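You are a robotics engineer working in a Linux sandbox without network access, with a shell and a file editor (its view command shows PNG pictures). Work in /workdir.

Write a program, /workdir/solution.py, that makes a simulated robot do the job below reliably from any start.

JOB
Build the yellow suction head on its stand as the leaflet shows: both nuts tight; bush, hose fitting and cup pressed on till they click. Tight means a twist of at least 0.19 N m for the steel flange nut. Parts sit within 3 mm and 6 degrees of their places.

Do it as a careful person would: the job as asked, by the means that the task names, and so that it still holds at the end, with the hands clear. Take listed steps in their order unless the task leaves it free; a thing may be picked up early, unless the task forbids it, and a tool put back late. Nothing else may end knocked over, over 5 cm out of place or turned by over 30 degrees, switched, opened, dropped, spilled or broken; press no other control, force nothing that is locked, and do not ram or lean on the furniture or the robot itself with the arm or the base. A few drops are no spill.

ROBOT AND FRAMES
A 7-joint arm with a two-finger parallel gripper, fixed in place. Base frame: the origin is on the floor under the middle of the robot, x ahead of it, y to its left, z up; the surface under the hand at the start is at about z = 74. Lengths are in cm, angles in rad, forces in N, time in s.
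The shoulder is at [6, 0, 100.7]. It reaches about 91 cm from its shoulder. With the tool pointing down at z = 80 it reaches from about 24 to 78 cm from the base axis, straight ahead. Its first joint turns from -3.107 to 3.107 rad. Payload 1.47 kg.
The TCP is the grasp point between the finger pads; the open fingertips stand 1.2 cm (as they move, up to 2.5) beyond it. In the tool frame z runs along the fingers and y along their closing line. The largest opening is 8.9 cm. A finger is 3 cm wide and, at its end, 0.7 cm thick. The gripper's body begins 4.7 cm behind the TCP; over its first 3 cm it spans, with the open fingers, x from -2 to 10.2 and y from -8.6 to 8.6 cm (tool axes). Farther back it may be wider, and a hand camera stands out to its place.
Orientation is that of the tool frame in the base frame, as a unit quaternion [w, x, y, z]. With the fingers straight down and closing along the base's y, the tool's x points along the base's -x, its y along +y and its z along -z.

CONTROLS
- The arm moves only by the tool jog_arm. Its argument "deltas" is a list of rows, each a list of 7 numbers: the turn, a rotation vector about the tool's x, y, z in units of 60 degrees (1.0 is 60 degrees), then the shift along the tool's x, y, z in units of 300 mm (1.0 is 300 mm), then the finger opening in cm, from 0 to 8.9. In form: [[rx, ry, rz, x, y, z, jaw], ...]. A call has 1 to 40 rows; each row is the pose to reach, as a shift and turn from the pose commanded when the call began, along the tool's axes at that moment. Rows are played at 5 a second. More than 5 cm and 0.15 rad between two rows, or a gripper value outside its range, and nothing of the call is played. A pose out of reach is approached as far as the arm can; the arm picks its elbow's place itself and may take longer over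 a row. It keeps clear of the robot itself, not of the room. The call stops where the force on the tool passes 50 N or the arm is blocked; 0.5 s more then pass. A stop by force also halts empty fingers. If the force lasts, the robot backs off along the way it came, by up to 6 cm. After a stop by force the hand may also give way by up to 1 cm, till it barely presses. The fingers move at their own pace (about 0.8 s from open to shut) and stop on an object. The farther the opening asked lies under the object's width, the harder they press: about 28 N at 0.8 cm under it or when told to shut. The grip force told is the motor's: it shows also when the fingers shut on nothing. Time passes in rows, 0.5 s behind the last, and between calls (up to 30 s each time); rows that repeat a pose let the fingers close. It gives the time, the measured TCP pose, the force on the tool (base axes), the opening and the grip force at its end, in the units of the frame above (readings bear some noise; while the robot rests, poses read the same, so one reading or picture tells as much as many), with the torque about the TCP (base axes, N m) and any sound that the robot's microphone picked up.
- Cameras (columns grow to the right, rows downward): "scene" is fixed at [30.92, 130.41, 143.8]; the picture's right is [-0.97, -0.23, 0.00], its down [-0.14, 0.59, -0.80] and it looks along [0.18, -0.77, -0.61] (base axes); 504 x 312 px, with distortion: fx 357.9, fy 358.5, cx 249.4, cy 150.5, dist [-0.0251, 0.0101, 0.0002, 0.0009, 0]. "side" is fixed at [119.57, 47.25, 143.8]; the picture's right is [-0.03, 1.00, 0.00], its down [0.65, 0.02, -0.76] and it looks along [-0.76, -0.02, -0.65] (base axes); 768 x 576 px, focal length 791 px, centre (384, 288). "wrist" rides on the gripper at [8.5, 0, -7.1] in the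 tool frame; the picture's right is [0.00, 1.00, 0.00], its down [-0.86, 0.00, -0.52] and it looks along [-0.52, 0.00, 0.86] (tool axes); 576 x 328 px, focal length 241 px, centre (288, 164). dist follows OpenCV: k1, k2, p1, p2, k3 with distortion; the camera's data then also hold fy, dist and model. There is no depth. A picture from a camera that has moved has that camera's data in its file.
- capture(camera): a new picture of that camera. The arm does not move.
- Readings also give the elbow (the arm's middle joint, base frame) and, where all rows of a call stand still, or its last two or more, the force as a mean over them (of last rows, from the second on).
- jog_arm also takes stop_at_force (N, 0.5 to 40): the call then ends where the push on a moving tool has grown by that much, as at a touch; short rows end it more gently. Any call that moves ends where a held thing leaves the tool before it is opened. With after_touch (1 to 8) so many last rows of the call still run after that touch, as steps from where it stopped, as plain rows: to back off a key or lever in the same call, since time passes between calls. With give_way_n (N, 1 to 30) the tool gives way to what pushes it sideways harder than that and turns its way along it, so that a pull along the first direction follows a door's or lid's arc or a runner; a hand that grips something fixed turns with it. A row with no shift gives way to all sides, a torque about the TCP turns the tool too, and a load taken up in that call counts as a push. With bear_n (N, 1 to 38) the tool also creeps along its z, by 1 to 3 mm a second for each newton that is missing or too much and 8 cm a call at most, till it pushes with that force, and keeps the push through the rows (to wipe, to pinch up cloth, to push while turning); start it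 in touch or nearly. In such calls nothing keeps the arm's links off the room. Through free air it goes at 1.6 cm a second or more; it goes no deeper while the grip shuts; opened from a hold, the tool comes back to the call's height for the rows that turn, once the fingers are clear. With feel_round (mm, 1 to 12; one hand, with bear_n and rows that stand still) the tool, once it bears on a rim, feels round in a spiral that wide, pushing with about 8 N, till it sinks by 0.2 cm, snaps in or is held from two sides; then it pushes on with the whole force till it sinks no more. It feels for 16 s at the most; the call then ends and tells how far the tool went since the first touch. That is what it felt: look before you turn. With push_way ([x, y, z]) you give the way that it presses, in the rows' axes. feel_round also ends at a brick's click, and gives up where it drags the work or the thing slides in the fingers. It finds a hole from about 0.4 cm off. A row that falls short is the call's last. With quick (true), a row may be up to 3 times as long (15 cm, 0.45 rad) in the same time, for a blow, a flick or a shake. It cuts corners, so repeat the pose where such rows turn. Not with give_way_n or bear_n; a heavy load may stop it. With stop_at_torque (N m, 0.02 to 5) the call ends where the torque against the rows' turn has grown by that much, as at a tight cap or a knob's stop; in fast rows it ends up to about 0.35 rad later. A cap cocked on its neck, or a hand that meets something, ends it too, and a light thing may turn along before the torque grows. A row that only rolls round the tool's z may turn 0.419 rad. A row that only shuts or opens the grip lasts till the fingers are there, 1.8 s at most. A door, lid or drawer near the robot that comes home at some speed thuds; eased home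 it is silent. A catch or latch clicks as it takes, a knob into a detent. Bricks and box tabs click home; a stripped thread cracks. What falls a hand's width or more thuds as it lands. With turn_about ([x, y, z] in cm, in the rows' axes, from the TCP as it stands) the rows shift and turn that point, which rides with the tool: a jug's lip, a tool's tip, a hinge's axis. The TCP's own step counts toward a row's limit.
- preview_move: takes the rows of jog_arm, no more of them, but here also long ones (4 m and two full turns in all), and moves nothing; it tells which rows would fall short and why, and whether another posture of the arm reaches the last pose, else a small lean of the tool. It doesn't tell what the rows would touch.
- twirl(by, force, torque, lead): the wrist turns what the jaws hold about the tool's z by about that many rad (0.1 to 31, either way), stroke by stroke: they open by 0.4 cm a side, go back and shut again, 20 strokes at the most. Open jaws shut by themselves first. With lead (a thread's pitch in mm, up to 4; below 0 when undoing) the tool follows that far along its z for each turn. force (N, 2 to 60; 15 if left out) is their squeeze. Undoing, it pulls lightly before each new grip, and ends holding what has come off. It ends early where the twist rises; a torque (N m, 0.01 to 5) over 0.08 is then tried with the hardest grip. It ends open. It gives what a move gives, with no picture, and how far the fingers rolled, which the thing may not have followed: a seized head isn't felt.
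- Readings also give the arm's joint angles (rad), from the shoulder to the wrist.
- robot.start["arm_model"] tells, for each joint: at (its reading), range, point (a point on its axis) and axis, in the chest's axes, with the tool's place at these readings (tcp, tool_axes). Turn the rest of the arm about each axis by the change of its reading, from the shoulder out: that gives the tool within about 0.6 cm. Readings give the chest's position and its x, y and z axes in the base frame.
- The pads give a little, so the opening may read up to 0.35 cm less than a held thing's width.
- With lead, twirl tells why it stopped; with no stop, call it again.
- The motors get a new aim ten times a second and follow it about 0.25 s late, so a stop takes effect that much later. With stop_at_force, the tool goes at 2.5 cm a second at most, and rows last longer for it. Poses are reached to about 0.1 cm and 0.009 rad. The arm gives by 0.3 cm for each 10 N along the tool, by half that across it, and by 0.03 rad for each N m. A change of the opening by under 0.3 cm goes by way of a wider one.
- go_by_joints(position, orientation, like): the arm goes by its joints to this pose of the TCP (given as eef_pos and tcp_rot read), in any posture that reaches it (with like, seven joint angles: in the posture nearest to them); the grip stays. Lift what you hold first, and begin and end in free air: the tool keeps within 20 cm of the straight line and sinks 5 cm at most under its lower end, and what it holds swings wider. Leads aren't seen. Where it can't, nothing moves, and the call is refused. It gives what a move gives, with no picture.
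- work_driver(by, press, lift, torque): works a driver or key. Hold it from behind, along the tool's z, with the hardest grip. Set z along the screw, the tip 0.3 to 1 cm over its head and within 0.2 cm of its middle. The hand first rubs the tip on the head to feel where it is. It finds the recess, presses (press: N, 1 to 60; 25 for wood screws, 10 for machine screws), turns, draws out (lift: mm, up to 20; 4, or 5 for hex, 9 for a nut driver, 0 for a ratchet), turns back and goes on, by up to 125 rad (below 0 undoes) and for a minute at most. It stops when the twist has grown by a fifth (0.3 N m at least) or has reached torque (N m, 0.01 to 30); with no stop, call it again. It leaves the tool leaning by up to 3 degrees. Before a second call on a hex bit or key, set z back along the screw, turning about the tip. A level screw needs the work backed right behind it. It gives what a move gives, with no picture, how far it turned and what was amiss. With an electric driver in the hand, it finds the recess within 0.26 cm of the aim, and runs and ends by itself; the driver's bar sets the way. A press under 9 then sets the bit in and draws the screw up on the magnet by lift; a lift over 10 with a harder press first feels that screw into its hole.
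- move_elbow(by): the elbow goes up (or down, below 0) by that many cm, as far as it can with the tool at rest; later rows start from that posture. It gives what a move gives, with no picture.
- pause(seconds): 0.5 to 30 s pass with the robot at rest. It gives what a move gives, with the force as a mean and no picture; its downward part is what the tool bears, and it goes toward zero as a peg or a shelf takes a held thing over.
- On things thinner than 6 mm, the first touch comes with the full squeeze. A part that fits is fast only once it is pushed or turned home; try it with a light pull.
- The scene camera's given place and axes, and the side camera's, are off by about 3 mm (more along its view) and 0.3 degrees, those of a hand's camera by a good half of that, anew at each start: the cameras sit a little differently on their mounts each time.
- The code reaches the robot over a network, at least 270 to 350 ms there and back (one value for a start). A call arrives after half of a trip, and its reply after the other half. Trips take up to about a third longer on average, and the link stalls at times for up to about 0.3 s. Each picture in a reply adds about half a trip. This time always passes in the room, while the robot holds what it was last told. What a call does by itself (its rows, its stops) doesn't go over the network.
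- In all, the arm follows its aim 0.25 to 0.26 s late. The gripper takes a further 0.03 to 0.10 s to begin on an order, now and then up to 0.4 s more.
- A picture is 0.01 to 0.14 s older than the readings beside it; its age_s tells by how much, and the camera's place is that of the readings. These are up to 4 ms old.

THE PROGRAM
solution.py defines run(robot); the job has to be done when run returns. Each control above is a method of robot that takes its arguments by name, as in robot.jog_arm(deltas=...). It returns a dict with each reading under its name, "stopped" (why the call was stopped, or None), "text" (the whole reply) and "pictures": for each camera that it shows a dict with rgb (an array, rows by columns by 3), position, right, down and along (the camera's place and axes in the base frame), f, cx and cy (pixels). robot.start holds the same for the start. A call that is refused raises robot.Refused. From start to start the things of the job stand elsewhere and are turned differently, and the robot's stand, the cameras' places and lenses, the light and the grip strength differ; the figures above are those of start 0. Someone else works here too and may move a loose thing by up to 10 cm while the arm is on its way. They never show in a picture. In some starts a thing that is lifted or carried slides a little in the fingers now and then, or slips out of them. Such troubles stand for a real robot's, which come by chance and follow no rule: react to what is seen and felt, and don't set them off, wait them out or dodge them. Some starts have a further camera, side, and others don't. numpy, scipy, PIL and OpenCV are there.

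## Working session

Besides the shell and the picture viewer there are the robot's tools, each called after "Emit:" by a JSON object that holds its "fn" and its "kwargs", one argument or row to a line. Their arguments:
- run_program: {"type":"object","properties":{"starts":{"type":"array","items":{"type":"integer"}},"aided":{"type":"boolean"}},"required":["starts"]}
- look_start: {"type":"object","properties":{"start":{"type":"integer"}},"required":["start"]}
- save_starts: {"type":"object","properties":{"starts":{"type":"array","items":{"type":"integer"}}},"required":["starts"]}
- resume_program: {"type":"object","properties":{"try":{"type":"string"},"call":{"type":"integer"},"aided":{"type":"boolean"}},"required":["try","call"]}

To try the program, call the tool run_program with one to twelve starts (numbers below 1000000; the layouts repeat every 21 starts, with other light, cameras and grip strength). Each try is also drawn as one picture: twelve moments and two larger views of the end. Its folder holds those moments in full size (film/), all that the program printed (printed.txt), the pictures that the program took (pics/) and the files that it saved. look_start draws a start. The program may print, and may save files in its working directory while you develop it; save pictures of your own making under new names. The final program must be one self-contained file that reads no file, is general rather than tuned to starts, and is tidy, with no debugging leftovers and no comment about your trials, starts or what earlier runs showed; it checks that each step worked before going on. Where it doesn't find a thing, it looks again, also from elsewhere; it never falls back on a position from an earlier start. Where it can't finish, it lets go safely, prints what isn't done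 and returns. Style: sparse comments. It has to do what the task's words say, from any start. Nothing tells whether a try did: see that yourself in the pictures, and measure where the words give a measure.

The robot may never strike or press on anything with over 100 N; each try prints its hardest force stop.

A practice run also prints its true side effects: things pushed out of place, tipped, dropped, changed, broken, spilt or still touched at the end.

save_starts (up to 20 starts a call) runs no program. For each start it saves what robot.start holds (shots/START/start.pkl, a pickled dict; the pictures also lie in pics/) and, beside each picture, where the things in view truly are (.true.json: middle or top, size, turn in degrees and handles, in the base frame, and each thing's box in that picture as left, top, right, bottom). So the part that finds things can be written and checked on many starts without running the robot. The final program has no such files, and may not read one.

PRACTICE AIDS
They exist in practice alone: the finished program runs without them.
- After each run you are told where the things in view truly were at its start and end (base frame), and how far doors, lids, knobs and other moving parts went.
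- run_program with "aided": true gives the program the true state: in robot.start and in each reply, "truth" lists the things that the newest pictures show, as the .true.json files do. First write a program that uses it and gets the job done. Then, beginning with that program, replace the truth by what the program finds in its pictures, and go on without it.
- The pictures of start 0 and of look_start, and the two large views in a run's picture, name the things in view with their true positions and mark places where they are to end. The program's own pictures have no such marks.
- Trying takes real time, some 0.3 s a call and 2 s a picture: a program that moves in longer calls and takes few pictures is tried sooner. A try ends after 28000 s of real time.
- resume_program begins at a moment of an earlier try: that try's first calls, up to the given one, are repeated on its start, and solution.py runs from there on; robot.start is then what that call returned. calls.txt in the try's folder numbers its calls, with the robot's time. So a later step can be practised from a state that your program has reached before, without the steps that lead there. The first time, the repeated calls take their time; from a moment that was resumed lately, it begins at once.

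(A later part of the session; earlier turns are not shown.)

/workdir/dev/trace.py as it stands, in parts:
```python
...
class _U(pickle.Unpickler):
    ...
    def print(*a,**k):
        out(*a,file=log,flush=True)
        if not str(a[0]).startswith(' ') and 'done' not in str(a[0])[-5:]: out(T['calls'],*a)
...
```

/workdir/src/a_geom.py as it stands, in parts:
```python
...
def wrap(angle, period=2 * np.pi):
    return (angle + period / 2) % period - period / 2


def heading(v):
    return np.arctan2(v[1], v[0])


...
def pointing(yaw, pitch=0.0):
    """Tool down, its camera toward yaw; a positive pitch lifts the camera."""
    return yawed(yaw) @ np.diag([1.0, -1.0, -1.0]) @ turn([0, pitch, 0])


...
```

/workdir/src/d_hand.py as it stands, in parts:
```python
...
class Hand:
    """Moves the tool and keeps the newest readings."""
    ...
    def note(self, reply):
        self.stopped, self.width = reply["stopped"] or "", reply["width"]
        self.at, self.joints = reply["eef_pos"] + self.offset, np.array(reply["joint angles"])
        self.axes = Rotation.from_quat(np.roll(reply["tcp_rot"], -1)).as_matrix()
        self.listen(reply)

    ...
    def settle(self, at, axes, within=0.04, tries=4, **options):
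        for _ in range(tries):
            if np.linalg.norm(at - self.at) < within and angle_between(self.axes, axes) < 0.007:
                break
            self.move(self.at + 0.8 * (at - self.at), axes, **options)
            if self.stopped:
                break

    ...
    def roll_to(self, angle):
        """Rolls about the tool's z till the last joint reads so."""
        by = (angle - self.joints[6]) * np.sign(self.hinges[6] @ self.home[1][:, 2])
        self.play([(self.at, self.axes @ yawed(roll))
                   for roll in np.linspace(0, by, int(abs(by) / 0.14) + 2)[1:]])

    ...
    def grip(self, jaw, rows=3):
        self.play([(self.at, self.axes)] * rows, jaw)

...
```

Emit:
{"fn": "resume_program", "kwargs": {
  "try": "032_start406",
  "call": 145,
  "aided": true
}}

```text
start 406: the program ran to its end; ended at 1005 s after 291 calls; force stops 0; side effects: none; picture: runs/043_start406/film.png
truly, at the start (base frame, cm): flange disc middle [43.5, 29.4, 75.2], turned -35.0 degrees; suction arm middle [21.8, 57.6, 76.1], turned 45.0 degrees; cup stem middle [49.1, 42.0, 76.9], turned 102.0 degrees; steel flange nut middle [23.5, 46.8, 75.5], turned -45.0 degrees; steel flange nut middle [27.7, 42.6, 75.5], turned -45.0 degrees; guide bush middle [48.2, 35.2, 75.8], turned -97.0 degrees; hose fitting middle [53.5, 44.9, 75.4], turned 124.0 degrees; suction cup middle [31.9, 38.3, 75.9], turned -45.0 degrees; flange stand middle [35.3, 47.7, 78.7], turned -45.0 degrees; suction head board middle [34.6, 45.3, 75.5], turned -45.0 degrees; riser block middle [50.3, 21.7, 75.4], turned -43.0 degrees
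truly, at the end (base frame, cm): flange disc middle [32.0, 50.8, 80.2], turned -43.0 degrees; suction arm middle [35.3, 47.5, 81.1], turned -44.0 degrees; cup stem middle [49.2, 42.2, 76.9], turned 102.0 degrees; steel flange nut middle [30.3, 49.0, 82.3], turned -96.0 degrees; steel flange nut middle [27.8, 42.8, 75.5], turned -45.0 degrees; guide bush middle [48.3, 35.4, 75.8], turned -97.0 degrees; hose fitting middle [53.5, 44.9, 75.4], turned 124.0 degrees; suction cup middle [32.0, 38.5, 75.9], turned -45.0 degrees; flange stand middle [35.2, 47.7, 78.7], turned -44.0 degrees; suction head board middle [34.8, 45.5, 75.5], turned -45.0 degrees; grey spacer middle [56.8, 54.5, 74.8], turned -45.0 degrees; grey spacer middle [61.0, 58.7, 74.8], turned -45.0 degrees; metal card middle [62.0, 53.8, 74.3], turned -45.0 degrees; metal card middle [62.1, 53.8, 74.2], turned -45.0 degrees; metal card middle [62.1, 53.7, 74.0], turned -45.0 degrees; riser block middle [50.3, 21.7, 75.4], turned -43.0 degrees
0.0
tq 0.08 from 54 to 9 open 9 fingers 46 slip 1 T -0.04 w 2.4 2.4 stopped in row 20
tq 0.14 from 56 to -9 open -7 fingers 66 slip 1 T -0.02 w 2.27 2.27 stopped in row 27
tq 0.19 from 55 to -25 open -22 fingers 97 slip 17 T -0.02 w 2.43 2.27 stopped in row 40
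tq 0.24 from 55 to -20 open -17 fingers 89 slip 14 T 0.04 w 2.4 2.28 stopped in row 36
tq 0.3 from 55 to -29 open -25 fingers 103 slip 19 T 0.1 w 2.39 2.31 
tq 0.08 from 54 to 8 open 8 fingers 46 slip 0 T 0.01 w 2.4 2.4 stopped in row 20
tq 0.14 from 55 to -10 open -5 fingers 80 slip 15 T 0.0 w 2.4 2.27 stopped in row 32
tq 0.19 from 55 to -22 open -17 fingers 98 slip 21 T 0.07 w 2.39 2.29 stopped in row 39
tq 0.24 from 55 to -29 open -27 fingers 103 slip 19 T 0.09 w 2.4 2.35 
tq 0.3 from 53 to -48 open -48 fingers 103 slip 2 T 0.18 w 2.27 2.34 
tq 0.08 from 47 to 4 open 4 fingers 44 slip 1 T -0.05 w 2.27 2.27 stopped in row 19
tq 0.14 from 54 to -29 open -27 fingers 83 slip 0 T 0.02 w 2.29 2.29 stopped in row 34
tq 0.19 from 55 to -32 open -31 fingers 103 slip 16 T 0.13 w 2.39 2.27 
tq 0.24 from 50 to -44 open -39 fingers 103 slip 9 T 0.0 w 2.33 2.39 
tq 0.3 from 44 to -55 open -52 fingers 102 slip 3 T 0.06 w 2.29 2.31
```

```bash
cd /workdir
cat src/a_geom.py src/b_view.py src/c_find.py src/d_hand.py > /tmp/base.py && cat >> /tmp/base.py <<'E'

np.set_printoptions(precision=2,suppress=True,linewidth=200)
class Rig:
    def __init__(s,robot,z=84.62):
        s.r=robot; s.h=Hand(robot); s.at=np.r_[s.h.at[:2],z]
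    def truth(s):
        t=s.r.capture(camera='wrist')['truth']
        n=min((x for x in t if 'nut' in x['name']),key=lambda x:np.linalg.norm(x['centre']-s.h.at)); st=[x for x in t if x['name']=='flange stand']
        s.nut=n; s.at[:2]=n['centre'][:2]
        return (n['yaw']-st[0]['yaw']+180)%360-180
    def yaw(s): return np.degrees(heading(s.h.axes[:,0]))
    def centre(s): s.h.settle(s.at,pointing(heading(s.h.axes[:,0])),stop_at_force=4)
    def roll(s,a,step,jaw=None,pre=0,**k):
        h=s.h; h.jaw=h.jaw if jaw is None else jaw
        n=max(1,int(abs(a)/step)); y=s.yaw()
        r=s.r.jog_arm(deltas=[[0,0,0,0,0,0,h.jaw]]*pre+[[0,0,a*(i+1)/n/(np.pi/3),0,0,0,h.jaw] for i in range(n)],**k); h.note(r); s.last=r
        if r.get('heard'): print('HEARD',r['heard'])
        return wrap(y-s.yaw(),360),r['torque'][2]
E
cp /tmp/base.py solution.py; cat >> solution.py <<'E'
def run(robot):
    g=Rig(robot); h=g.h
    h.grip(3.6); g.centre(); h.roll_to(0.0); g.centre()
    out=[]
    for k in range(16):
        h.grip(0,4); w=h.width; h.grip(3.2); g.truth(); out.append((round(wrap(g.nut['yaw']-g.yaw(),360)%180),w)); g.roll(0.09,0.1)
    print(out)
E
```

```text
(no output)
```

Emit:
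{"fn": "resume_program", "kwargs": {
  "try": "032_start406",
  "call": 145,
  "aided": true
}}

```text
start 406: the program ran to its end; ended at 565 s after 74 calls; force stops 0; side effects: none; picture: runs/044_start406/film.png
truly, at the start (base frame, cm): flange disc middle [43.5, 29.4, 75.2], turned -35.0 degrees; suction arm middle [21.8, 57.6, 76.1], turned 45.0 degrees; cup stem middle [49.1, 42.0, 76.9], turned 102.0 degrees; steel flange nut middle [23.5, 46.8, 75.5], turned -45.0 degrees; steel flange nut middle [27.7, 42.6, 75.5], turned -45.0 degrees; guide bush middle [48.2, 35.2, 75.8], turned -97.0 degrees; hose fitting middle [53.5, 44.9, 75.4], turned 124.0 degrees; suction cup middle [31.9, 38.3, 75.9], turned -45.0 degrees; flange stand middle [35.3, 47.7, 78.7], turned -45.0 degrees; suction head board middle [34.6, 45.3, 75.5], turned -45.0 degrees; riser block middle [50.3, 21.7, 75.4], turned -43.0 degrees
truly, at the end (base frame, cm): flange disc middle [32.1, 50.9, 80.2], turned -44.0 degrees; suction arm middle [35.4, 47.5, 81.1], turned -45.0 degrees; cup stem middle [49.1, 42.0, 76.9], turned 102.0 degrees; steel flange nut middle [30.3, 49.1, 82.3], turned 174.0 degrees; steel flange nut middle [27.7, 42.6, 75.5], turned -45.0 degrees; guide bush middle [48.2, 35.2, 75.8], turned -97.0 degrees; hose fitting middle [53.5, 44.9, 75.4], turned 124.0 degrees; suction cup middle [32.0, 38.3, 75.9], turned -45.0 degrees; flange stand middle [35.3, 47.7, 78.7], turned -45.0 degrees; suction head board middle [34.6, 45.2, 75.5], turned -45.0 degrees; grey spacer middle [56.8, 54.5, 74.8], turned -45.0 degrees; grey spacer middle [61.0, 58.7, 74.8], turned -45.0 degrees; metal card middle [62.0, 53.8, 74.3], turned -45.0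 degrees; metal card middle [62.1, 53.8, 74.2], turned -45.0 degrees; metal card middle [62.1, 53.7, 74.0], turned -45.0 degrees; riser block middle [50.3, 21.7, 75.4], turned -43.0 degrees
[(110, 2.31), (115, 2.36), (120, 2.4), (125, 2.42), (131, 2.41), (136, 2.35), (142, 2.33), (147, 2.31), (152, 2.35), (157, 2.44), (161, 2.4), (167, 2.38), (172, 2.37), (178, 2.3), (2, 2.29), (7, 2.35)]
```

```bash
cd /workdir && cp /tmp/base.py solution.py; cat >> solution.py <<'E'
def run(robot):
    g=Rig(robot); h=g.h
    h.grip(3.6); g.centre(); h.note(robot.twirl(by=8,force=20,torque=0.08,lead=1.0)); print(g.truth())
    def flats():
        g.truth(); g.roll(-np.radians(wrap(g.nut['yaw']-g.yaw(),36)),0.1); g.centre()
    for step in (0.06,0.025):
      for tq in (0.06,0.1,0.15,0.2,0.25,0.3):
        h.grip(3.4); h.roll_to(1.0); g.centre(); flats(); h.grip(0,4); g.roll(-np.radians((45 if step>0.05 or tq<0.12 else 5 if tq<0.17 else -10)-g.truth()),0.1); h.grip(3.0); flats()
        a=g.truth()
        d,T=g.roll(step*35,step,jaw=0,pre=4,stop_at_torque=tq); b=g.truth(); w2=h.width; st=h.stopped[:17]; h.grip(3.4)
        print(f"step {step} tq {tq} from {a:.0f} to {b:.0f} open {g.truth():.0f} fingers {d:.0f} slip {d-(a-b):.0f} T {T} w {w2} {st}")
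E
```

```text
(no output)
```

Emit:
{"fn": "resume_program", "kwargs": {
  "try": "032_start406",
  "call": 145,
  "aided": true
}}

```text
start 406: the program ran to its end; ended at 942 s after 313 calls; force stops 0; side effects: none; picture: runs/045_start406/film.png
truly, at the start (base frame, cm): flange disc middle [43.5, 29.4, 75.2], turned -35.0 degrees; suction arm middle [21.8, 57.6, 76.1], turned 45.0 degrees; cup stem middle [49.1, 42.0, 76.9], turned 102.0 degrees; steel flange nut middle [23.5, 46.8, 75.5], turned -45.0 degrees; steel flange nut middle [27.7, 42.6, 75.5], turned -45.0 degrees; guide bush middle [48.2, 35.2, 75.8], turned -97.0 degrees; hose fitting middle [53.5, 44.9, 75.4], turned 124.0 degrees; suction cup middle [31.9, 38.3, 75.9], turned -45.0 degrees; flange stand middle [35.3, 47.7, 78.7], turned -45.0 degrees; suction head board middle [34.6, 45.3, 75.5], turned -45.0 degrees; riser block middle [50.3, 21.7, 75.4], turned -43.0 degrees
truly, at the end (base frame, cm): flange disc middle [31.6, 50.3, 80.2], turned -42.0 degrees; suction arm middle [35.0, 47.2, 81.1], turned -43.0 degrees; cup stem middle [49.0, 42.1, 76.9], turned 102.0 degrees; steel flange nut middle [29.9, 48.5, 82.3], turned -104.0 degrees; steel flange nut middle [27.7, 42.7, 75.5], turned -45.0 degrees; guide bush middle [48.2, 35.3, 75.8], turned -97.0 degrees; hose fitting middle [53.5, 44.9, 75.4], turned 124.0 degrees; suction cup middle [31.9, 38.4, 75.9], turned -45.0 degrees; flange stand middle [34.9, 47.4, 78.7], turned -42.0 degrees; suction head board middle [34.6, 45.3, 75.5], turned -45.0 degrees; grey spacer middle [56.8, 54.5, 74.8], turned -45.0 degrees; metal card middle [62.0, 53.8, 74.3], turned -45.0 degrees; grey spacer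 middle [61.0, 58.7, 74.8], turned -45.0 degrees; metal card middle [62.1, 53.8, 74.2], turned -45.0 degrees; metal card middle [62.1, 53.7, 74.0], turned -45.0 degrees; riser block middle [50.3, 21.7, 75.4], turned -43.0 degrees
2.0
step 0.06 tq 0.06 from 44 to 15 open 15 fingers 30 slip 1 T 0.0 w 2.3 stopped in row 14
step 0.06 tq 0.1 from 45 to 2 open 3 fingers 43 slip 0 T -0.03 w 2.26 stopped in row 18
step 0.06 tq 0.15 from 45 to -11 open -8 fingers 56 slip 0 T -0.03 w 2.27 stopped in row 22
step 0.06 tq 0.2 from 45 to -5 open -4 fingers 50 slip 0 T 0.02 w 2.28 stopped in row 20
step 0.06 tq 0.25 from 45 to -32 open -28 fingers 79 slip 2 T 0.05 w 2.25 stopped in row 29
step 0.06 tq 0.3 from 43 to -36 open -29 fingers 82 slip 3 T 0.06 w 2.3 stopped in row 29
step 0.025 tq 0.06 from 45 to 12 open 12 fingers 32 slip -1 T 0.04 w 2.3 stopped in row 27
step 0.025 tq 0.1 from 46 to 6 open 7 fingers 40 slip -0 T 0.06 w 2.31 stopped in row 33
step 0.025 tq 0.15 from 7 to -6 open -2 fingers 13 slip -0 T 0.06 w 2.28 stopped in row 15
step 0.025 tq 0.2 from 0 to -43 open -42 fingers 40 slip -3 T 0.1 w 2.32 stopped in row 34
step 0.025 tq 0.25 from -8 to -57 open -54 fingers 50 slip 1 T 0.16 w 2.32 
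step 0.025 tq 0.3 from -16 to -66 open -64 fingers 50 slip -0 T 0.15 w 2.31
```

```bash
cd /workdir && cp /tmp/base.py solution.py; cat >> solution.py <<'E'
def run(robot):
    g=Rig(robot); h=g.h
    h.grip(3.6); g.centre(); h.note(robot.twirl(by=8,force=20,torque=0.08,lead=1.0)); print(g.truth())
    def flats():
        g.truth(); g.roll(-np.radians(wrap(g.nut['yaw']-g.yaw(),36)),0.1); g.centre()
    for step in (0.14,0.14):
      for tq in (0.1,0.15,0.2,0.25,0.3,0.36):
        h.grip(3.4); h.roll_to(1.0); g.centre(); flats(); h.grip(0,4); g.roll(-np.radians(60-g.truth()),0.1); h.grip(3.0); flats()
        a=g.truth()
        d,T=g.roll(step*16.5,step,jaw=0,pre=4,stop_at_torque=tq); b=g.truth(); w2=h.width; st=h.stopped[:17]; h.grip(3.4)
        print(f"step {step} tq {tq} from {a:.0f} to {b:.0f} open {g.truth():.0f} fingers {d:.0f} slip {d-(a-b):.0f} T {T} w {w2} {st}")
    for k in range(12):
        h.grip(3.4); h.roll_to(0.5*(k%3)); g.centre(); flats(); h.grip(0,4); a=g.truth()
        d,T=g.roll(0.45,0.04); b=g.truth()
        print(f"from {a:.0f} to {b:.0f} fingers {d:.0f} T {T} w {h.width} F {g.last['force']}")
    h.grip(3.4)
E
```

```text
(no output)
```

Emit:
{"fn": "resume_program", "kwargs": {
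  "try": "032_start406",
  "call": 145,
  "aided": true
}}

```text
start 406: the program ran to its end; ended at 1130 s after 492 calls; force stops 0; side effects: none; picture: runs/046_start406/film.png
truly, at the start (base frame, cm): flange disc middle [43.5, 29.4, 75.2], turned -35.0 degrees; suction arm middle [21.8, 57.6, 76.1], turned 45.0 degrees; cup stem middle [49.1, 42.0, 76.9], turned 102.0 degrees; steel flange nut middle [23.5, 46.8, 75.5], turned -45.0 degrees; steel flange nut middle [27.7, 42.6, 75.5], turned -45.0 degrees; guide bush middle [48.2, 35.2, 75.8], turned -97.0 degrees; hose fitting middle [53.5, 44.9, 75.4], turned 124.0 degrees; suction cup middle [31.9, 38.3, 75.9], turned -45.0 degrees; flange stand middle [35.3, 47.7, 78.7], turned -45.0 degrees; suction head board middle [34.6, 45.3, 75.5], turned -45.0 degrees; riser block middle [50.3, 21.7, 75.4], turned -43.0 degrees
truly, at the end (base frame, cm): flange disc middle [31.7, 50.3, 80.2], turned -41.0 degrees; suction arm middle [35.1, 47.2, 81.1], turned -42.0 degrees; cup stem middle [49.1, 42.1, 76.9], turned 102.0 degrees; steel flange nut middle [30.0, 48.5, 82.3], turned -72.0 degrees; steel flange nut middle [27.7, 42.7, 75.5], turned -45.0 degrees; guide bush middle [48.2, 35.3, 75.8], turned -97.0 degrees; hose fitting middle [53.5, 44.9, 75.4], turned 124.0 degrees; suction cup middle [32.0, 38.4, 75.9], turned -45.0 degrees; flange stand middle [35.0, 47.3, 78.7], turned -42.0 degrees; suction head board middle [34.7, 45.4, 75.5], turned -45.0 degrees; grey spacer middle [56.8, 54.5, 74.8], turned -45.0 degrees; metal card middle [62.0, 53.8, 74.3], turned -45.0 degrees; grey spacer middle [61.0, 58.7, 74.8], turned -45.0 degrees; metal card middle [62.1,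 53.8, 74.2], turned -45.0 degrees; metal card middle [62.1, 53.7, 74.0], turned -45.0 degrees; riser block middle [50.3, 21.7, 75.4], turned -43.0 degrees
2.0
step 0.14 tq 0.1 from 59 to 13 open 13 fingers 46 slip 0 T -0.01 w 2.29 stopped in row 11
step 0.14 tq 0.15 from 60 to -1 open 1 fingers 61 slip -0 T 0.02 w 2.28 stopped in row 12
step 0.14 tq 0.2 from 60 to -7 open -6 fingers 68 slip 1 T 0.01 w 2.29 stopped in row 13
step 0.14 tq 0.25 from 59 to -30 open -25 fingers 90 slip 1 T 0.06 w 2.3 stopped in row 17
step 0.14 tq 0.3 from 60 to -27 open -23 fingers 88 slip 1 T 0.04 w 2.33 stopped in row 16
step 0.14 tq 0.36 from 53 to -44 open -34 fingers 133 slip 36 T 0.07 w 2.28 
step 0.14 tq 0.1 from 60 to 13 open 13 fingers 47 slip -0 T 0.0 w 2.28 stopped in row 11
step 0.14 tq 0.15 from 60 to 7 open 8 fingers 53 slip -0 T -0.07 w 2.27 stopped in row 12
step 0.14 tq 0.2 from 60 to -17 open -14 fingers 78 slip 1 T 0.03 w 2.29 stopped in row 14
step 0.14 tq 0.25 from 60 to -19 open -15 fingers 79 slip 0 T -0.03 w 2.27 stopped in row 15
step 0.14 tq 0.3 from 60 to -23 open -18 fingers 83 slip 0 T -0.02 w 2.28 stopped in row 16
step 0.14 tq 0.36 from 60 to -41 open -34 fingers 133 slip 32 T -0.03 w 2.3 
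from 0 to -24 fingers 26 T 0.11 w 2.31 F [2.6, 0.1, 5.1]
from -8 to -31 fingers 26 T 0.12 w 2.34 F [2.1, 2.0, -2.3]
from -8 to -32 fingers 26 T 0.14 w 2.33 F [0.0, -0.1, -0.4]
from -8 to -31 fingers 26 T 0.15 w 2.35 F [-2.5, 1.6, 0.3]
from -21 to -45 fingers 26 T 0.11 w 2.31 F [-3.9, -2.9, 3.1]
from -30 to -47 fingers 26 T 0.07 w 2.4 F [-0.8, -0.3, -0.8]
from -21 to -34 fingers 26 T -0.04 w 2.35 F [5.2, -0.6, -2.8]
from -22 to -44 fingers 26 T 0.06 w 2.32 F [-0.3, 0.3, -3.2]
from -31 to -49 fingers 26 T 0.1 w 2.36 F [-0.5, -3.7, -0.3]
from -29 to -29 fingers 26 T 0.09 w 2.33 F [2.8, 1.1, 0.2]
from -29 to -29 fingers 26 T 0.05 w 2.36 F [0.0, 1.2, -1.4]
from -29 to -30 fingers 25 T 0.12 w 2.37 F [-0.1, -2.7, 0.5]
```

```bash
cd /workdir && cp /tmp/base.py solution.py; cat >> solution.py <<'E'
def run(robot):
    g=Rig(robot); h=g.h
    h.grip(3.6); g.centre(); h.note(robot.twirl(by=8,force=20,torque=0.08,lead=1.0)); print(g.truth())
    def flats():
        g.truth(); g.roll(-np.radians(wrap(g.nut['yaw']-g.yaw(),36)),0.1); g.centre()
    for step,by in ((0.04,0.45),(0.04,0.45),(0.04,0.8),(0.14,0.8),(0.14,0.6),(0.02,0.75),(0.02,0.75)):
        h.roll_to(0.0); a0=g.truth(); g.centre(); flats(); a1=g.truth(); h.grip(0,4); a=g.truth(); w=h.width
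        d,T=g.roll(by,step); b=g.truth(); w2=h.width; h.grip(3.6); seq=[g.truth()]
        for s in (1,3,10,30):
            robot.pause(seconds=s); seq.append(g.truth())
        print(f"step {step}: rolled back {a0:.0f} aligned {a1:.0f} gripped {a:.0f} w {w} -> {b:.0f} fingers {d:.0f} T {T} w {w2} open, waiting {seq}")
E
```

```text
(no output)
```

Emit:
{"fn": "resume_program", "kwargs": {
  "try": "032_start406",
  "call": 145,
  "aided": true
}}

```text
start 406: the program ran to its end; ended at 1014 s after 195 calls; force stops 0; side effects: none; picture: runs/047_start406/film.png
truly, at the start (base frame, cm): flange disc middle [43.5, 29.4, 75.2], turned -35.0 degrees; suction arm middle [21.8, 57.6, 76.1], turned 45.0 degrees; cup stem middle [49.1, 42.0, 76.9], turned 102.0 degrees; steel flange nut middle [23.5, 46.8, 75.5], turned -45.0 degrees; steel flange nut middle [27.7, 42.6, 75.5], turned -45.0 degrees; guide bush middle [48.2, 35.2, 75.8], turned -97.0 degrees; hose fitting middle [53.5, 44.9, 75.4], turned 124.0 degrees; suction cup middle [31.9, 38.3, 75.9], turned -45.0 degrees; flange stand middle [35.3, 47.7, 78.7], turned -45.0 degrees; suction head board middle [34.6, 45.3, 75.5], turned -45.0 degrees; riser block middle [50.3, 21.7, 75.4], turned -43.0 degrees
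truly, at the end (base frame, cm): flange disc middle [31.7, 50.4, 80.2], turned -42.0 degrees; suction arm middle [35.0, 47.1, 81.1], turned -44.0 degrees; cup stem middle [49.1, 42.0, 76.9], turned 102.0 degrees; steel flange nut middle [30.0, 48.5, 82.3], turned -42.0 degrees; steel flange nut middle [27.7, 42.6, 75.5], turned -45.0 degrees; guide bush middle [48.2, 35.2, 75.8], turned -97.0 degrees; hose fitting middle [53.5, 44.9, 75.4], turned 124.0 degrees; suction cup middle [31.9, 38.4, 75.9], turned -45.0 degrees; flange stand middle [35.0, 47.4, 78.7], turned -42.0 degrees; suction head board middle [34.6, 45.3, 75.5], turned -45.0 degrees; grey spacer middle [56.8, 54.5, 74.8], turned -45.0 degrees; metal card middle [62.0, 53.8, 74.3], turned -45.0 degrees; grey spacer middle [61.0, 58.7, 74.8], turned -45.0 degrees; metal card middle [62.1, 53.8, 74.2], turned -45.0 degrees; metal card middle [62.1, 53.7, 74.0], turned -45.0 degrees; riser block middle [50.3, 21.7, 75.4], turned -43.0 degrees
2.0
step 0.04: rolled back 2 aligned 2 gripped 2 w 2.29 -> -22 fingers 26 T 0.15 w 2.32 open, waiting [-18.0, -12.0, -10.0, -10.0, -10.0]
step 0.04: rolled back -10 aligned -10 gripped -10 w 2.29 -> -32 fingers 25 T 0.09 w 2.31 open, waiting [-28.0, -17.0, -5.0, -4.0, -4.0]
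step 0.04: rolled back -4 aligned -4 gripped -4 w 2.26 -> -41 fingers 46 T 0.12 w 2.35 open, waiting [-36.0, -28.0, -12.0, -6.0, -6.0]
step 0.14: rolled back -6 aligned -6 gripped -6 w 2.24 -> -38 fingers 46 T 0.07 w 2.39 open, waiting [-31.0, -22.0, -9.0, -4.0, -4.0]
step 0.14: rolled back -4 aligned -4 gripped -4 w 2.27 -> -33 fingers 35 T 0.12 w 2.35 open, waiting [-29.0, -22.0, -9.0, -7.0, -7.0]
step 0.02: rolled back -7 aligned -7 gripped -7 w 2.28 -> -47 fingers 43 T 0.13 w 2.33 open, waiting [-40.0, -28.0, -14.0, -4.0, -4.0]
step 0.02: rolled back -4 aligned -4 gripped -4 w 2.28 -> -44 fingers 43 T 0.08 w 2.33 open, waiting [-40.0, -30.0, -17.0, 0.0, 0.0]
```

```bash
cd /workdir && grep twirl runs/032_start408/calls.txt runs/032_start411/calls.txt; cp /tmp/base.py solution.py; cat >> solution.py <<'E'
def run(robot):
    g=Rig(robot); h=g.h; print(robot.start['text'][-120:].replace('\n',' | '),h.at)
    def flats():
        g.truth(); g.roll(-np.radians(wrap(g.nut['yaw']-g.yaw(),36)),0.1); g.centre()
    def wait():
        seq=[g.truth()]
        for s in (1,3,10):
            robot.pause(seconds=s); seq.append(g.truth())
        return seq
    print(wait())
    for step,by in ((0.04,0.45),(0.04,0.45),(0.04,0.45),(0.1,0.45),(0.1,0.8),(0.04,-0.45),(0.04,-0.45)):
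        h.roll_to(0.0); a0=g.truth(); g.centre(); flats(); a1=g.truth(); h.grip(0,4); a=g.truth(); w=h.width
        d,T=g.roll(by,step); b=g.truth(); w2=h.width; h.grip(3.6)
        print(f"step {step}: {a0:.0f} gripped {a:.0f} w {w} -> {b:.0f} fingers {d:.0f} T {T} w {w2} open, waiting {wait()}")
E
```

```text
runs/032_start408/calls.txt:139 419.2 s twirl
runs/032_start408/calls.txt:145 494.0 s twirl
runs/032_start408/calls.txt:148 521.7 s twirl
runs/032_start408/calls.txt:199 694.5 s twirl
runs/032_start408/calls.txt:202 764.0 s twirl
runs/032_start408/calls.txt:208 792.9 s twirl
runs/032_start411/calls.txt:130 396.5 s twirl
runs/032_start411/calls.txt:133 468.0 s twirl
runs/032_start411/calls.txt:136 495.2 s twirl
runs/032_start411/calls.txt:187 670.4 s twirl
runs/032_start411/calls.txt:193 745.2 s twirl
runs/032_start411/calls.txt:197 772.3 s twirl
```

Emit:
{"fn": "resume_program", "kwargs": {
  "try": "032_start411",
  "call": 136,
  "aided": true
}}

```text
start 411: the program ran to its end; ended at 800 s after 179 calls; force stops 0; side effects: none; picture: runs/048_start411/film.png
truly, at the start (base frame, cm): flange disc middle [40.9, 27.7, 75.2], turned 92.0 degrees; suction arm middle [21.8, 57.6, 76.1], turned 45.0 degrees; cup stem middle [30.0, 42.2, 76.9], turned 94.0 degrees; steel flange nut middle [21.3, 44.8, 75.5], turned -114.0 degrees; steel flange nut middle [44.5, 54.1, 74.7], turned 134.0 degrees; guide bush middle [47.8, 36.8, 75.8], turned 111.0 degrees; hose fitting middle [39.3, 58.5, 74.8], turned -25.0 degrees; suction cup middle [54.6, 39.2, 75.9], turned -80.0 degrees; riser block middle [50.3, 21.7, 75.4], turned -43.0 degrees; suction head board middle [34.6, 45.3, 75.5], turned -45.0 degrees; flange stand middle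 [35.3, 47.7, 78.7], turned -45.0 degrees; jig plate middle [65.3, 15.7, 77.1], turned -45.0 degrees; card jig board middle [65.0, 14.9, 75.1], turned -45.0 degrees
truly, at the end (base frame, cm): flange disc middle [32.1, 51.0, 80.2], turned 135.0 degrees; suction arm middle [35.3, 47.5, 81.1], turned -46.0 degrees; cup stem middle [30.0, 42.2, 76.9], turned 94.0 degrees; steel flange nut middle [30.3, 49.2, 82.3], turned -123.0 degrees; steel flange nut middle [44.5, 54.1, 74.7], turned 134.0 degrees; guide bush middle [47.8, 36.8, 75.8], turned 111.0 degrees; hose fitting middle [39.3, 58.5, 74.8], turned -25.0 degrees; suction cup middle [54.6, 39.2, 75.9], turned -80.0 degrees; flange stand middle [35.2, 47.7, 78.7], turned -45.0 degrees; suction head board middle [34.6, 45.3, 75.5], turned -45.0 degrees; grey spacer middle [56.8, 54.5, 74.8], turned -45.0 degrees; grey spacer middle [61.0, 58.7, 74.8], turned -45.0 degrees; metal card middle [62.0, 53.8, 74.3], turned -45.0 degrees; metal card middle [62.1, 53.8, 74.2], turned -45.0 degrees; metal card middle [62.1, 53.8, 74.1], turned -46.0 degrees; metal card middle [62.1, 53.7, 74.0], turned -45.0 degrees
.0, 0.0], [0.0, 0.0, 1.0]] | fingers rolled: 3.299 | strokes: 5 | stopped: the twist at the wrist rose to the torque asked for [30.29 49.18 84.49]
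[-99.0, -99.0, -99.0, -99.0]
step 0.04: -99 gripped -99 w 2.29 -> -99 fingers 26 T 0.06 w 2.36 open, waiting [-99.0, -99.0, -99.0, -99.0]
step 0.04: -99 gripped -99 w 2.26 -> -100 fingers 25 T 0.03 w 2.35 open, waiting [-100.0, -100.0, -100.0, -100.0]
step 0.04: -100 gripped -100 w 2.3 -> -100 fingers 26 T 0.01 w 2.36 open, waiting [-100.0, -100.0, -100.0, -100.0]
step 0.1: -100 gripped -100 w 2.29 -> -100 fingers 26 T 0.06 w 2.36 open, waiting [-100.0, -100.0, -100.0, -100.0]
step 0.1: -100 gripped -100 w 2.29 -> -101 fingers 45 T 0.2 w 2.36 open, waiting [-101.0, -101.0, -101.0, -101.0]
step 0.04: -101 gripped -101 w 2.29 -> -100 fingers -26 T -0.1 w 2.4 open, waiting [-100.0, -100.0, -100.0, -100.0]
step 0.04: -100 gripped -100 w 2.29 -> -78 fingers -26 T -0.09 w 2.34 open, waiting [-78.0, -78.0, -78.0, -78.0]
```

```bash
cd /workdir
cp /tmp/base.py solution.py; cat >> solution.py <<'E'
def run(robot):
    g=Rig(robot); h=g.h
    def flats():
        g.truth(); g.roll(-np.radians(wrap(g.nut['yaw']-g.yaw(),36)),0.1); g.centre()
    def wait():
        seq=[g.truth()]
        for s in (1,3,8):
            robot.pause(seconds=s); seq.append(g.truth())
        return seq
    def stroke(step,by,**k):
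        h.roll_to(0.0); a0=g.truth(); g.centre(); flats(); a1=g.truth(); h.grip(0,4); a=g.truth(); w=h.width
        d,T=g.roll(by,step,**k); st=h.stopped[:18]; b=g.truth(); w2=h.width; h.grip(3.6)
        print(f"step {step}: gripped {a:.0f} w {w} -> {b:.0f} fingers {d:.0f} T {T} w {w2} {st} open, waiting {wait()}")
    stroke(0.04,-1.0); stroke(0.04,-1.0)
    h.note(robot.twirl(by=8,force=20,torque=0.08,lead=1.0)); print(wait())
    for by in (0.2,0.3,0.45,0.6,0.8,1.0,0.45): stroke(0.04,by)
E
```

```text
(no output)
```

Emit:
{"fn": "resume_program", "kwargs": {
  "try": "032_start411",
  "call": 136,
  "aided": true
}}

```text
start 411: the program ran to its end; ended at 881 s after 224 calls; force stops 0; side effects: none; picture: runs/049_start411/film.png
truly, at the start (base frame, cm): flange disc middle [40.9, 27.7, 75.2], turned 92.0 degrees; suction arm middle [21.8, 57.6, 76.1], turned 45.0 degrees; cup stem middle [30.0, 42.2, 76.9], turned 94.0 degrees; steel flange nut middle [21.3, 44.8, 75.5], turned -114.0 degrees; steel flange nut middle [44.5, 54.1, 74.7], turned 134.0 degrees; guide bush middle [47.8, 36.8, 75.8], turned 111.0 degrees; hose fitting middle [39.3, 58.5, 74.8], turned -25.0 degrees; suction cup middle [54.6, 39.2, 75.9], turned -80.0 degrees; riser block middle [50.3, 21.7, 75.4], turned -43.0 degrees; suction head board middle [34.6, 45.3, 75.5], turned -45.0 degrees; flange stand middle [35.3, 47.7, 78.7], turned -45.0 degrees; jig plate middle [65.3, 15.7, 77.1], turned -45.0 degrees; card jig board middle [65.0, 14.9, 75.1], turned -45.0 degrees
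truly, at the end (base frame, cm): flange disc middle [32.1, 51.0, 80.2], turned 135.0 degrees; suction arm middle [35.3, 47.5, 81.1], turned -46.0 degrees; cup stem middle [30.0, 42.2, 76.9], turned 94.0 degrees; steel flange nut middle [30.3, 49.2, 82.3], turned -145.0 degrees; steel flange nut middle [44.5, 54.1, 74.7], turned 134.0 degrees; guide bush middle [47.8, 36.8, 75.8], turned 110.0 degrees; hose fitting middle [39.3, 58.5, 74.8], turned -25.0 degrees; suction cup middle [54.6, 39.2, 75.9], turned -80.0 degrees; flange stand middle [35.2, 47.7, 78.7], turned -45.0 degrees; suction head board middle [34.6, 45.3, 75.5], turned -45.0 degrees; grey spacer middle [56.8, 54.5, 74.8], turned -45.0 degrees; grey spacer middle [61.0, 58.7, 74.8], turned -45.0 degrees; metal card middle [62.0, 53.8, 74.3], turned -45.0 degrees; metal card middle [62.1, 53.8, 74.2], turned -45.0 degrees; metal card middle [62.1, 53.8, 74.1], turned -46.0 degrees; metal card middle [62.1, 53.7, 74.0], turned -45.0 degrees
step 0.04: gripped -99 w 2.26 -> -45 fingers -57 T -0.02 w 2.33  open, waiting [-45.0, -45.0, -45.0, -45.0]
step 0.04: gripped -45 w 2.31 -> 12 fingers -57 T -0.01 w 2.31  open, waiting [12.0, 12.0, 12.0, 12.0]
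[-76.0, -76.0, -76.0, -76.0]
step 0.04: gripped -76 w 2.3 -> -86 fingers 11 T 0.14 w 2.3  open, waiting [-87.0, -87.0, -87.0, -87.0]
step 0.04: gripped -87 w 2.26 -> -97 fingers 17 T 0.29 w 2.38  open, waiting [-97.0, -97.0, -97.0, -97.0]
step 0.04: gripped -97 w 2.29 -> -97 fingers 26 T 0.12 w 2.38  open, waiting [-97.0, -97.0, -97.0, -97.0]
step 0.04: gripped -97 w 2.27 -> -98 fingers 34 T 0.0 w 2.33  open, waiting [-98.0, -98.0, -98.0, -98.0]
step 0.04: gripped -98 w 2.3 -> -99 fingers 45 T 0.19 w 2.36  open, waiting [-99.0, -99.0, -99.0, -99.0]
step 0.04: gripped -99 w 2.28 -> -100 fingers 57 T 0.13 w 2.4  open, waiting [-100.0, -100.0, -100.0, -100.0]
step 0.04: gripped -100 w 2.28 -> -100 fingers 25 T 0.05 w 2.36  open, waiting [-100.0, -100.0, -100.0, -100.0]
```

```bash
cd /workdir
cat >> /tmp/base.py <<'E'
    def flats(g):
        g.truth(); g.roll(-np.radians(wrap(g.nut['yaw']-g.yaw(),36)),0.1); g.centre()
    def wait(g,ts=(1,3,8)):
        seq=[g.truth()]
        for s in ts:
            g.r.pause(seconds=s); seq.append(g.truth())
        return [round(x) for x in seq]
    def stroke(g,step,by,hold=0,tag='',**k):
        h=g.h; h.roll_to(0.0); g.truth(); g.centre(); g.flats(); h.grip(0,4); a=g.truth(); w=h.width
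        d,T=g.roll(by,step,**k); st=h.stopped[:18]; b=g.truth(); w2=h.width; F=g.last['force']
        held=g.wait((hold,))[1] if hold else ''
        h.grip(3.6)
        print(f"{tag} step {step}: gripped {a:.0f} w {w} -> {b:.0f} fingers {d:.0f} T {T} F {F} w {w2} {st} held {held} open {g.wait()}")
    def show(g):
        for x in g.r.capture(camera='wrist')['truth']:
            if x['centre'][2]>78: print('   ',x['name'],x['centre'],x['size'],x['yaw'],x['tilt'],x['foot_top_z'])
E
cp /tmp/base.py solution.py; cat >> solution.py <<'E'
def run(robot):
    g=Rig(robot); h=g.h
    h.grip(3.6); g.centre(); g.show(); h.note(robot.twirl(by=8,force=20,torque=0.08,lead=1.0)); print(g.wait()); g.show()
    g.stroke(0.04,0.45); g.stroke(0.04,0.6,hold=10,tag='hold'); g.show()
    g.stroke(0.04,0.6,tag='bear',bear_n=10); g.stroke(0.04,0.6,tag='bear',bear_n=20)
    g.stroke(0.04,0.45); g.show()
E
```

```text
(no output)
```

Emit:
{"fn": "resume_program", "kwargs": {
  "try": "032_start406",
  "call": 145,
  "aided": true
}}

```text
start 406: the program ran to its end; ended at 718 s after 134 calls; force stops 0; side effects: none; picture: runs/050_start406/film.png
truly, at the start (base frame, cm): flange disc middle [43.5, 29.4, 75.2], turned -35.0 degrees; suction arm middle [21.8, 57.6, 76.1], turned 45.0 degrees; cup stem middle [49.1, 42.0, 76.9], turned 102.0 degrees; steel flange nut middle [23.5, 46.8, 75.5], turned -45.0 degrees; steel flange nut middle [27.7, 42.6, 75.5], turned -45.0 degrees; guide bush middle [48.2, 35.2, 75.8], turned -97.0 degrees; hose fitting middle [53.5, 44.9, 75.4], turned 124.0 degrees; suction cup middle [31.9, 38.3, 75.9], turned -45.0 degrees; flange stand middle [35.3, 47.7, 78.7], turned -45.0 degrees; suction head board middle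 [34.6, 45.3, 75.5], turned -45.0 degrees; riser block middle [50.3, 21.7, 75.4], turned -43.0 degrees
truly, at the end (base frame, cm): flange disc middle [32.0, 50.8, 80.2], turned -43.0 degrees; suction arm middle [35.3, 47.5, 81.1], turned -44.0 degrees; cup stem middle [49.1, 42.1, 76.9], turned 102.0 degrees; steel flange nut middle [30.2, 49.0, 82.3], turned -53.0 degrees; steel flange nut middle [27.7, 42.6, 75.5], turned -45.0 degrees; guide bush middle [48.2, 35.3, 75.8], turned -97.0 degrees; hose fitting middle [53.5, 44.9, 75.4], turned 124.0 degrees; suction cup middle [32.0, 38.4, 75.9], turned -45.0 degrees; flange stand middle [35.2, 47.7, 78.7], turned -44.0 degrees; suction head board middle [34.7, 45.3, 75.5], turned -45.0 degrees; grey spacer middle [56.8, 54.5, 74.8], turned -45.0 degrees; grey spacer middle [61.0, 58.7, 74.8], turned -45.0 degrees; metal card middle [62.0, 53.8, 74.3], turned -45.0 degrees; metal card middle [62.1, 53.8, 74.2], turned -45.0 degrees; metal card middle [62.1, 53.7, 74.0], turned -45.0 degrees; riser block middle [50.3, 21.7, 75.4], turned -43.0 degrees
    flange disc [32.1, 50.9, 80.2] [6.8, 6.8, 0.8] -45.0 0 [79.8, 80.6]
    suction arm [35.4, 47.5, 81.1] [16.8, 7.4, 1.0] -45.0 1 [80.5, 81.7]
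    steel flange nut [30.3, 49.2, 82.3] [2.4, 2.3, 1.4] 175.0 0 [81.6, 83.0]
    flange stand [35.3, 47.7, 78.7] [19.0, 9.6, 7.8] -45.0 0 [74.8, 82.6]
[4, 4, 4, 4]
    flange disc [32.1, 50.9, 80.2] [6.8, 6.8, 0.8] -45.0 0 [79.8, 80.6]
    suction arm [35.4, 47.5, 81.1] [16.8, 7.4, 1.0] -45.0 0 [80.6, 81.6]
    steel flange nut [30.3, 49.2, 82.3] [2.4, 2.3, 1.4] -41.0 0 [81.6, 83.0]
    flange stand [35.3, 47.7, 78.7] [19.0, 9.6, 7.8] -45.0 0 [74.8, 82.6]
 step 0.04: gripped 4 w 2.3 -> -20 fingers 26 T 0.06 F [2.2, -2.1, 5.9] w 2.32  held  open [-16, -9, -1, 1]
hold step 0.04: gripped 1 w 2.28 -> -30 fingers 34 T 0.02 F [-2.2, -5.6, 6.3] w 2.3  held -32 open [-28, -23, -10, -5]
    flange disc [32.1, 50.8, 80.2] [6.8, 6.8, 0.8] -44.0 0 [79.8, 80.6]
    suction arm [35.3, 47.5, 81.1] [16.8, 7.4, 1.0] -45.0 0 [80.6, 81.6]
    steel flange nut [30.3, 49.1, 82.3] [2.4, 2.3, 1.4] -50.0 0 [81.6, 83.0]
    flange stand [35.2, 47.7, 78.7] [19.0, 9.6, 7.8] -45.0 0 [74.8, 82.6]
bear step 0.04: gripped -5 w 2.28 -> -36 fingers 34 T 0.18 F [-1.4, -6.0, 15.3] w 2.32  held  open [-31, -26, -15, -8]
bear step 0.04: gripped -6 w 2.28 -> -38 fingers 34 T 0.23 F [-1.1, -6.3, 20.0] w 2.28  held  open [-35, -29, -26, -26]
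 step 0.04: gripped -16 w 2.37 -> -38 fingers 26 T 0.12 F [-2.6, -2.2, 6.9] w 2.37  held  open [-36, -29, -19, -9]
    flange disc [32.0, 50.8, 80.2] [6.8, 6.8, 0.8] -43.0 0 [79.8, 80.6]
    suction arm [35.3, 47.5, 81.1] [16.8, 7.4, 1.0] -44.0 0 [80.6, 81.6]
    steel flange nut [30.2, 49.0, 82.3] [2.4, 2.3, 1.4] -53.0 0 [81.6, 83.0]
    flange stand [35.2, 47.7, 78.7] [19.0, 9.6, 7.8] -44.0 0 [74.8, 82.6]
```

```bash
cd /workdir && for s in 400 401 403 404 407; do echo $s $(grep twirl runs/032_start$s/calls.txt | cut -d' ' -f1); done; cp /tmp/base.py solution.py; cat >> solution.py <<'E'
def run(robot):
    g=Rig(robot); h=g.h; g.truth()
    for k in range(6):
        g.centre(); h.grip(1.05,5); r=robot.twirl(by=18,force=20,torque=0.28,lead=1.0); h.note(r)
        print(re.findall(r'rolled: ([-\d.]+)\nstrokes: (\d+)',r['text']),h.stopped[-40:],g.wait(),g.nut['centre'])
        if h.stopped: break
    g.stroke(0.04,0.35); g.stroke(0.04,0.6)
E
```

```text
400 175 178 182 232 238 244
401 137 143 149 155 205 208 212 218
403 134 137 143 237 240 243
404 135 139 143 146 190 194 199
407 129 135 141 192 195 201 204 207 210
```

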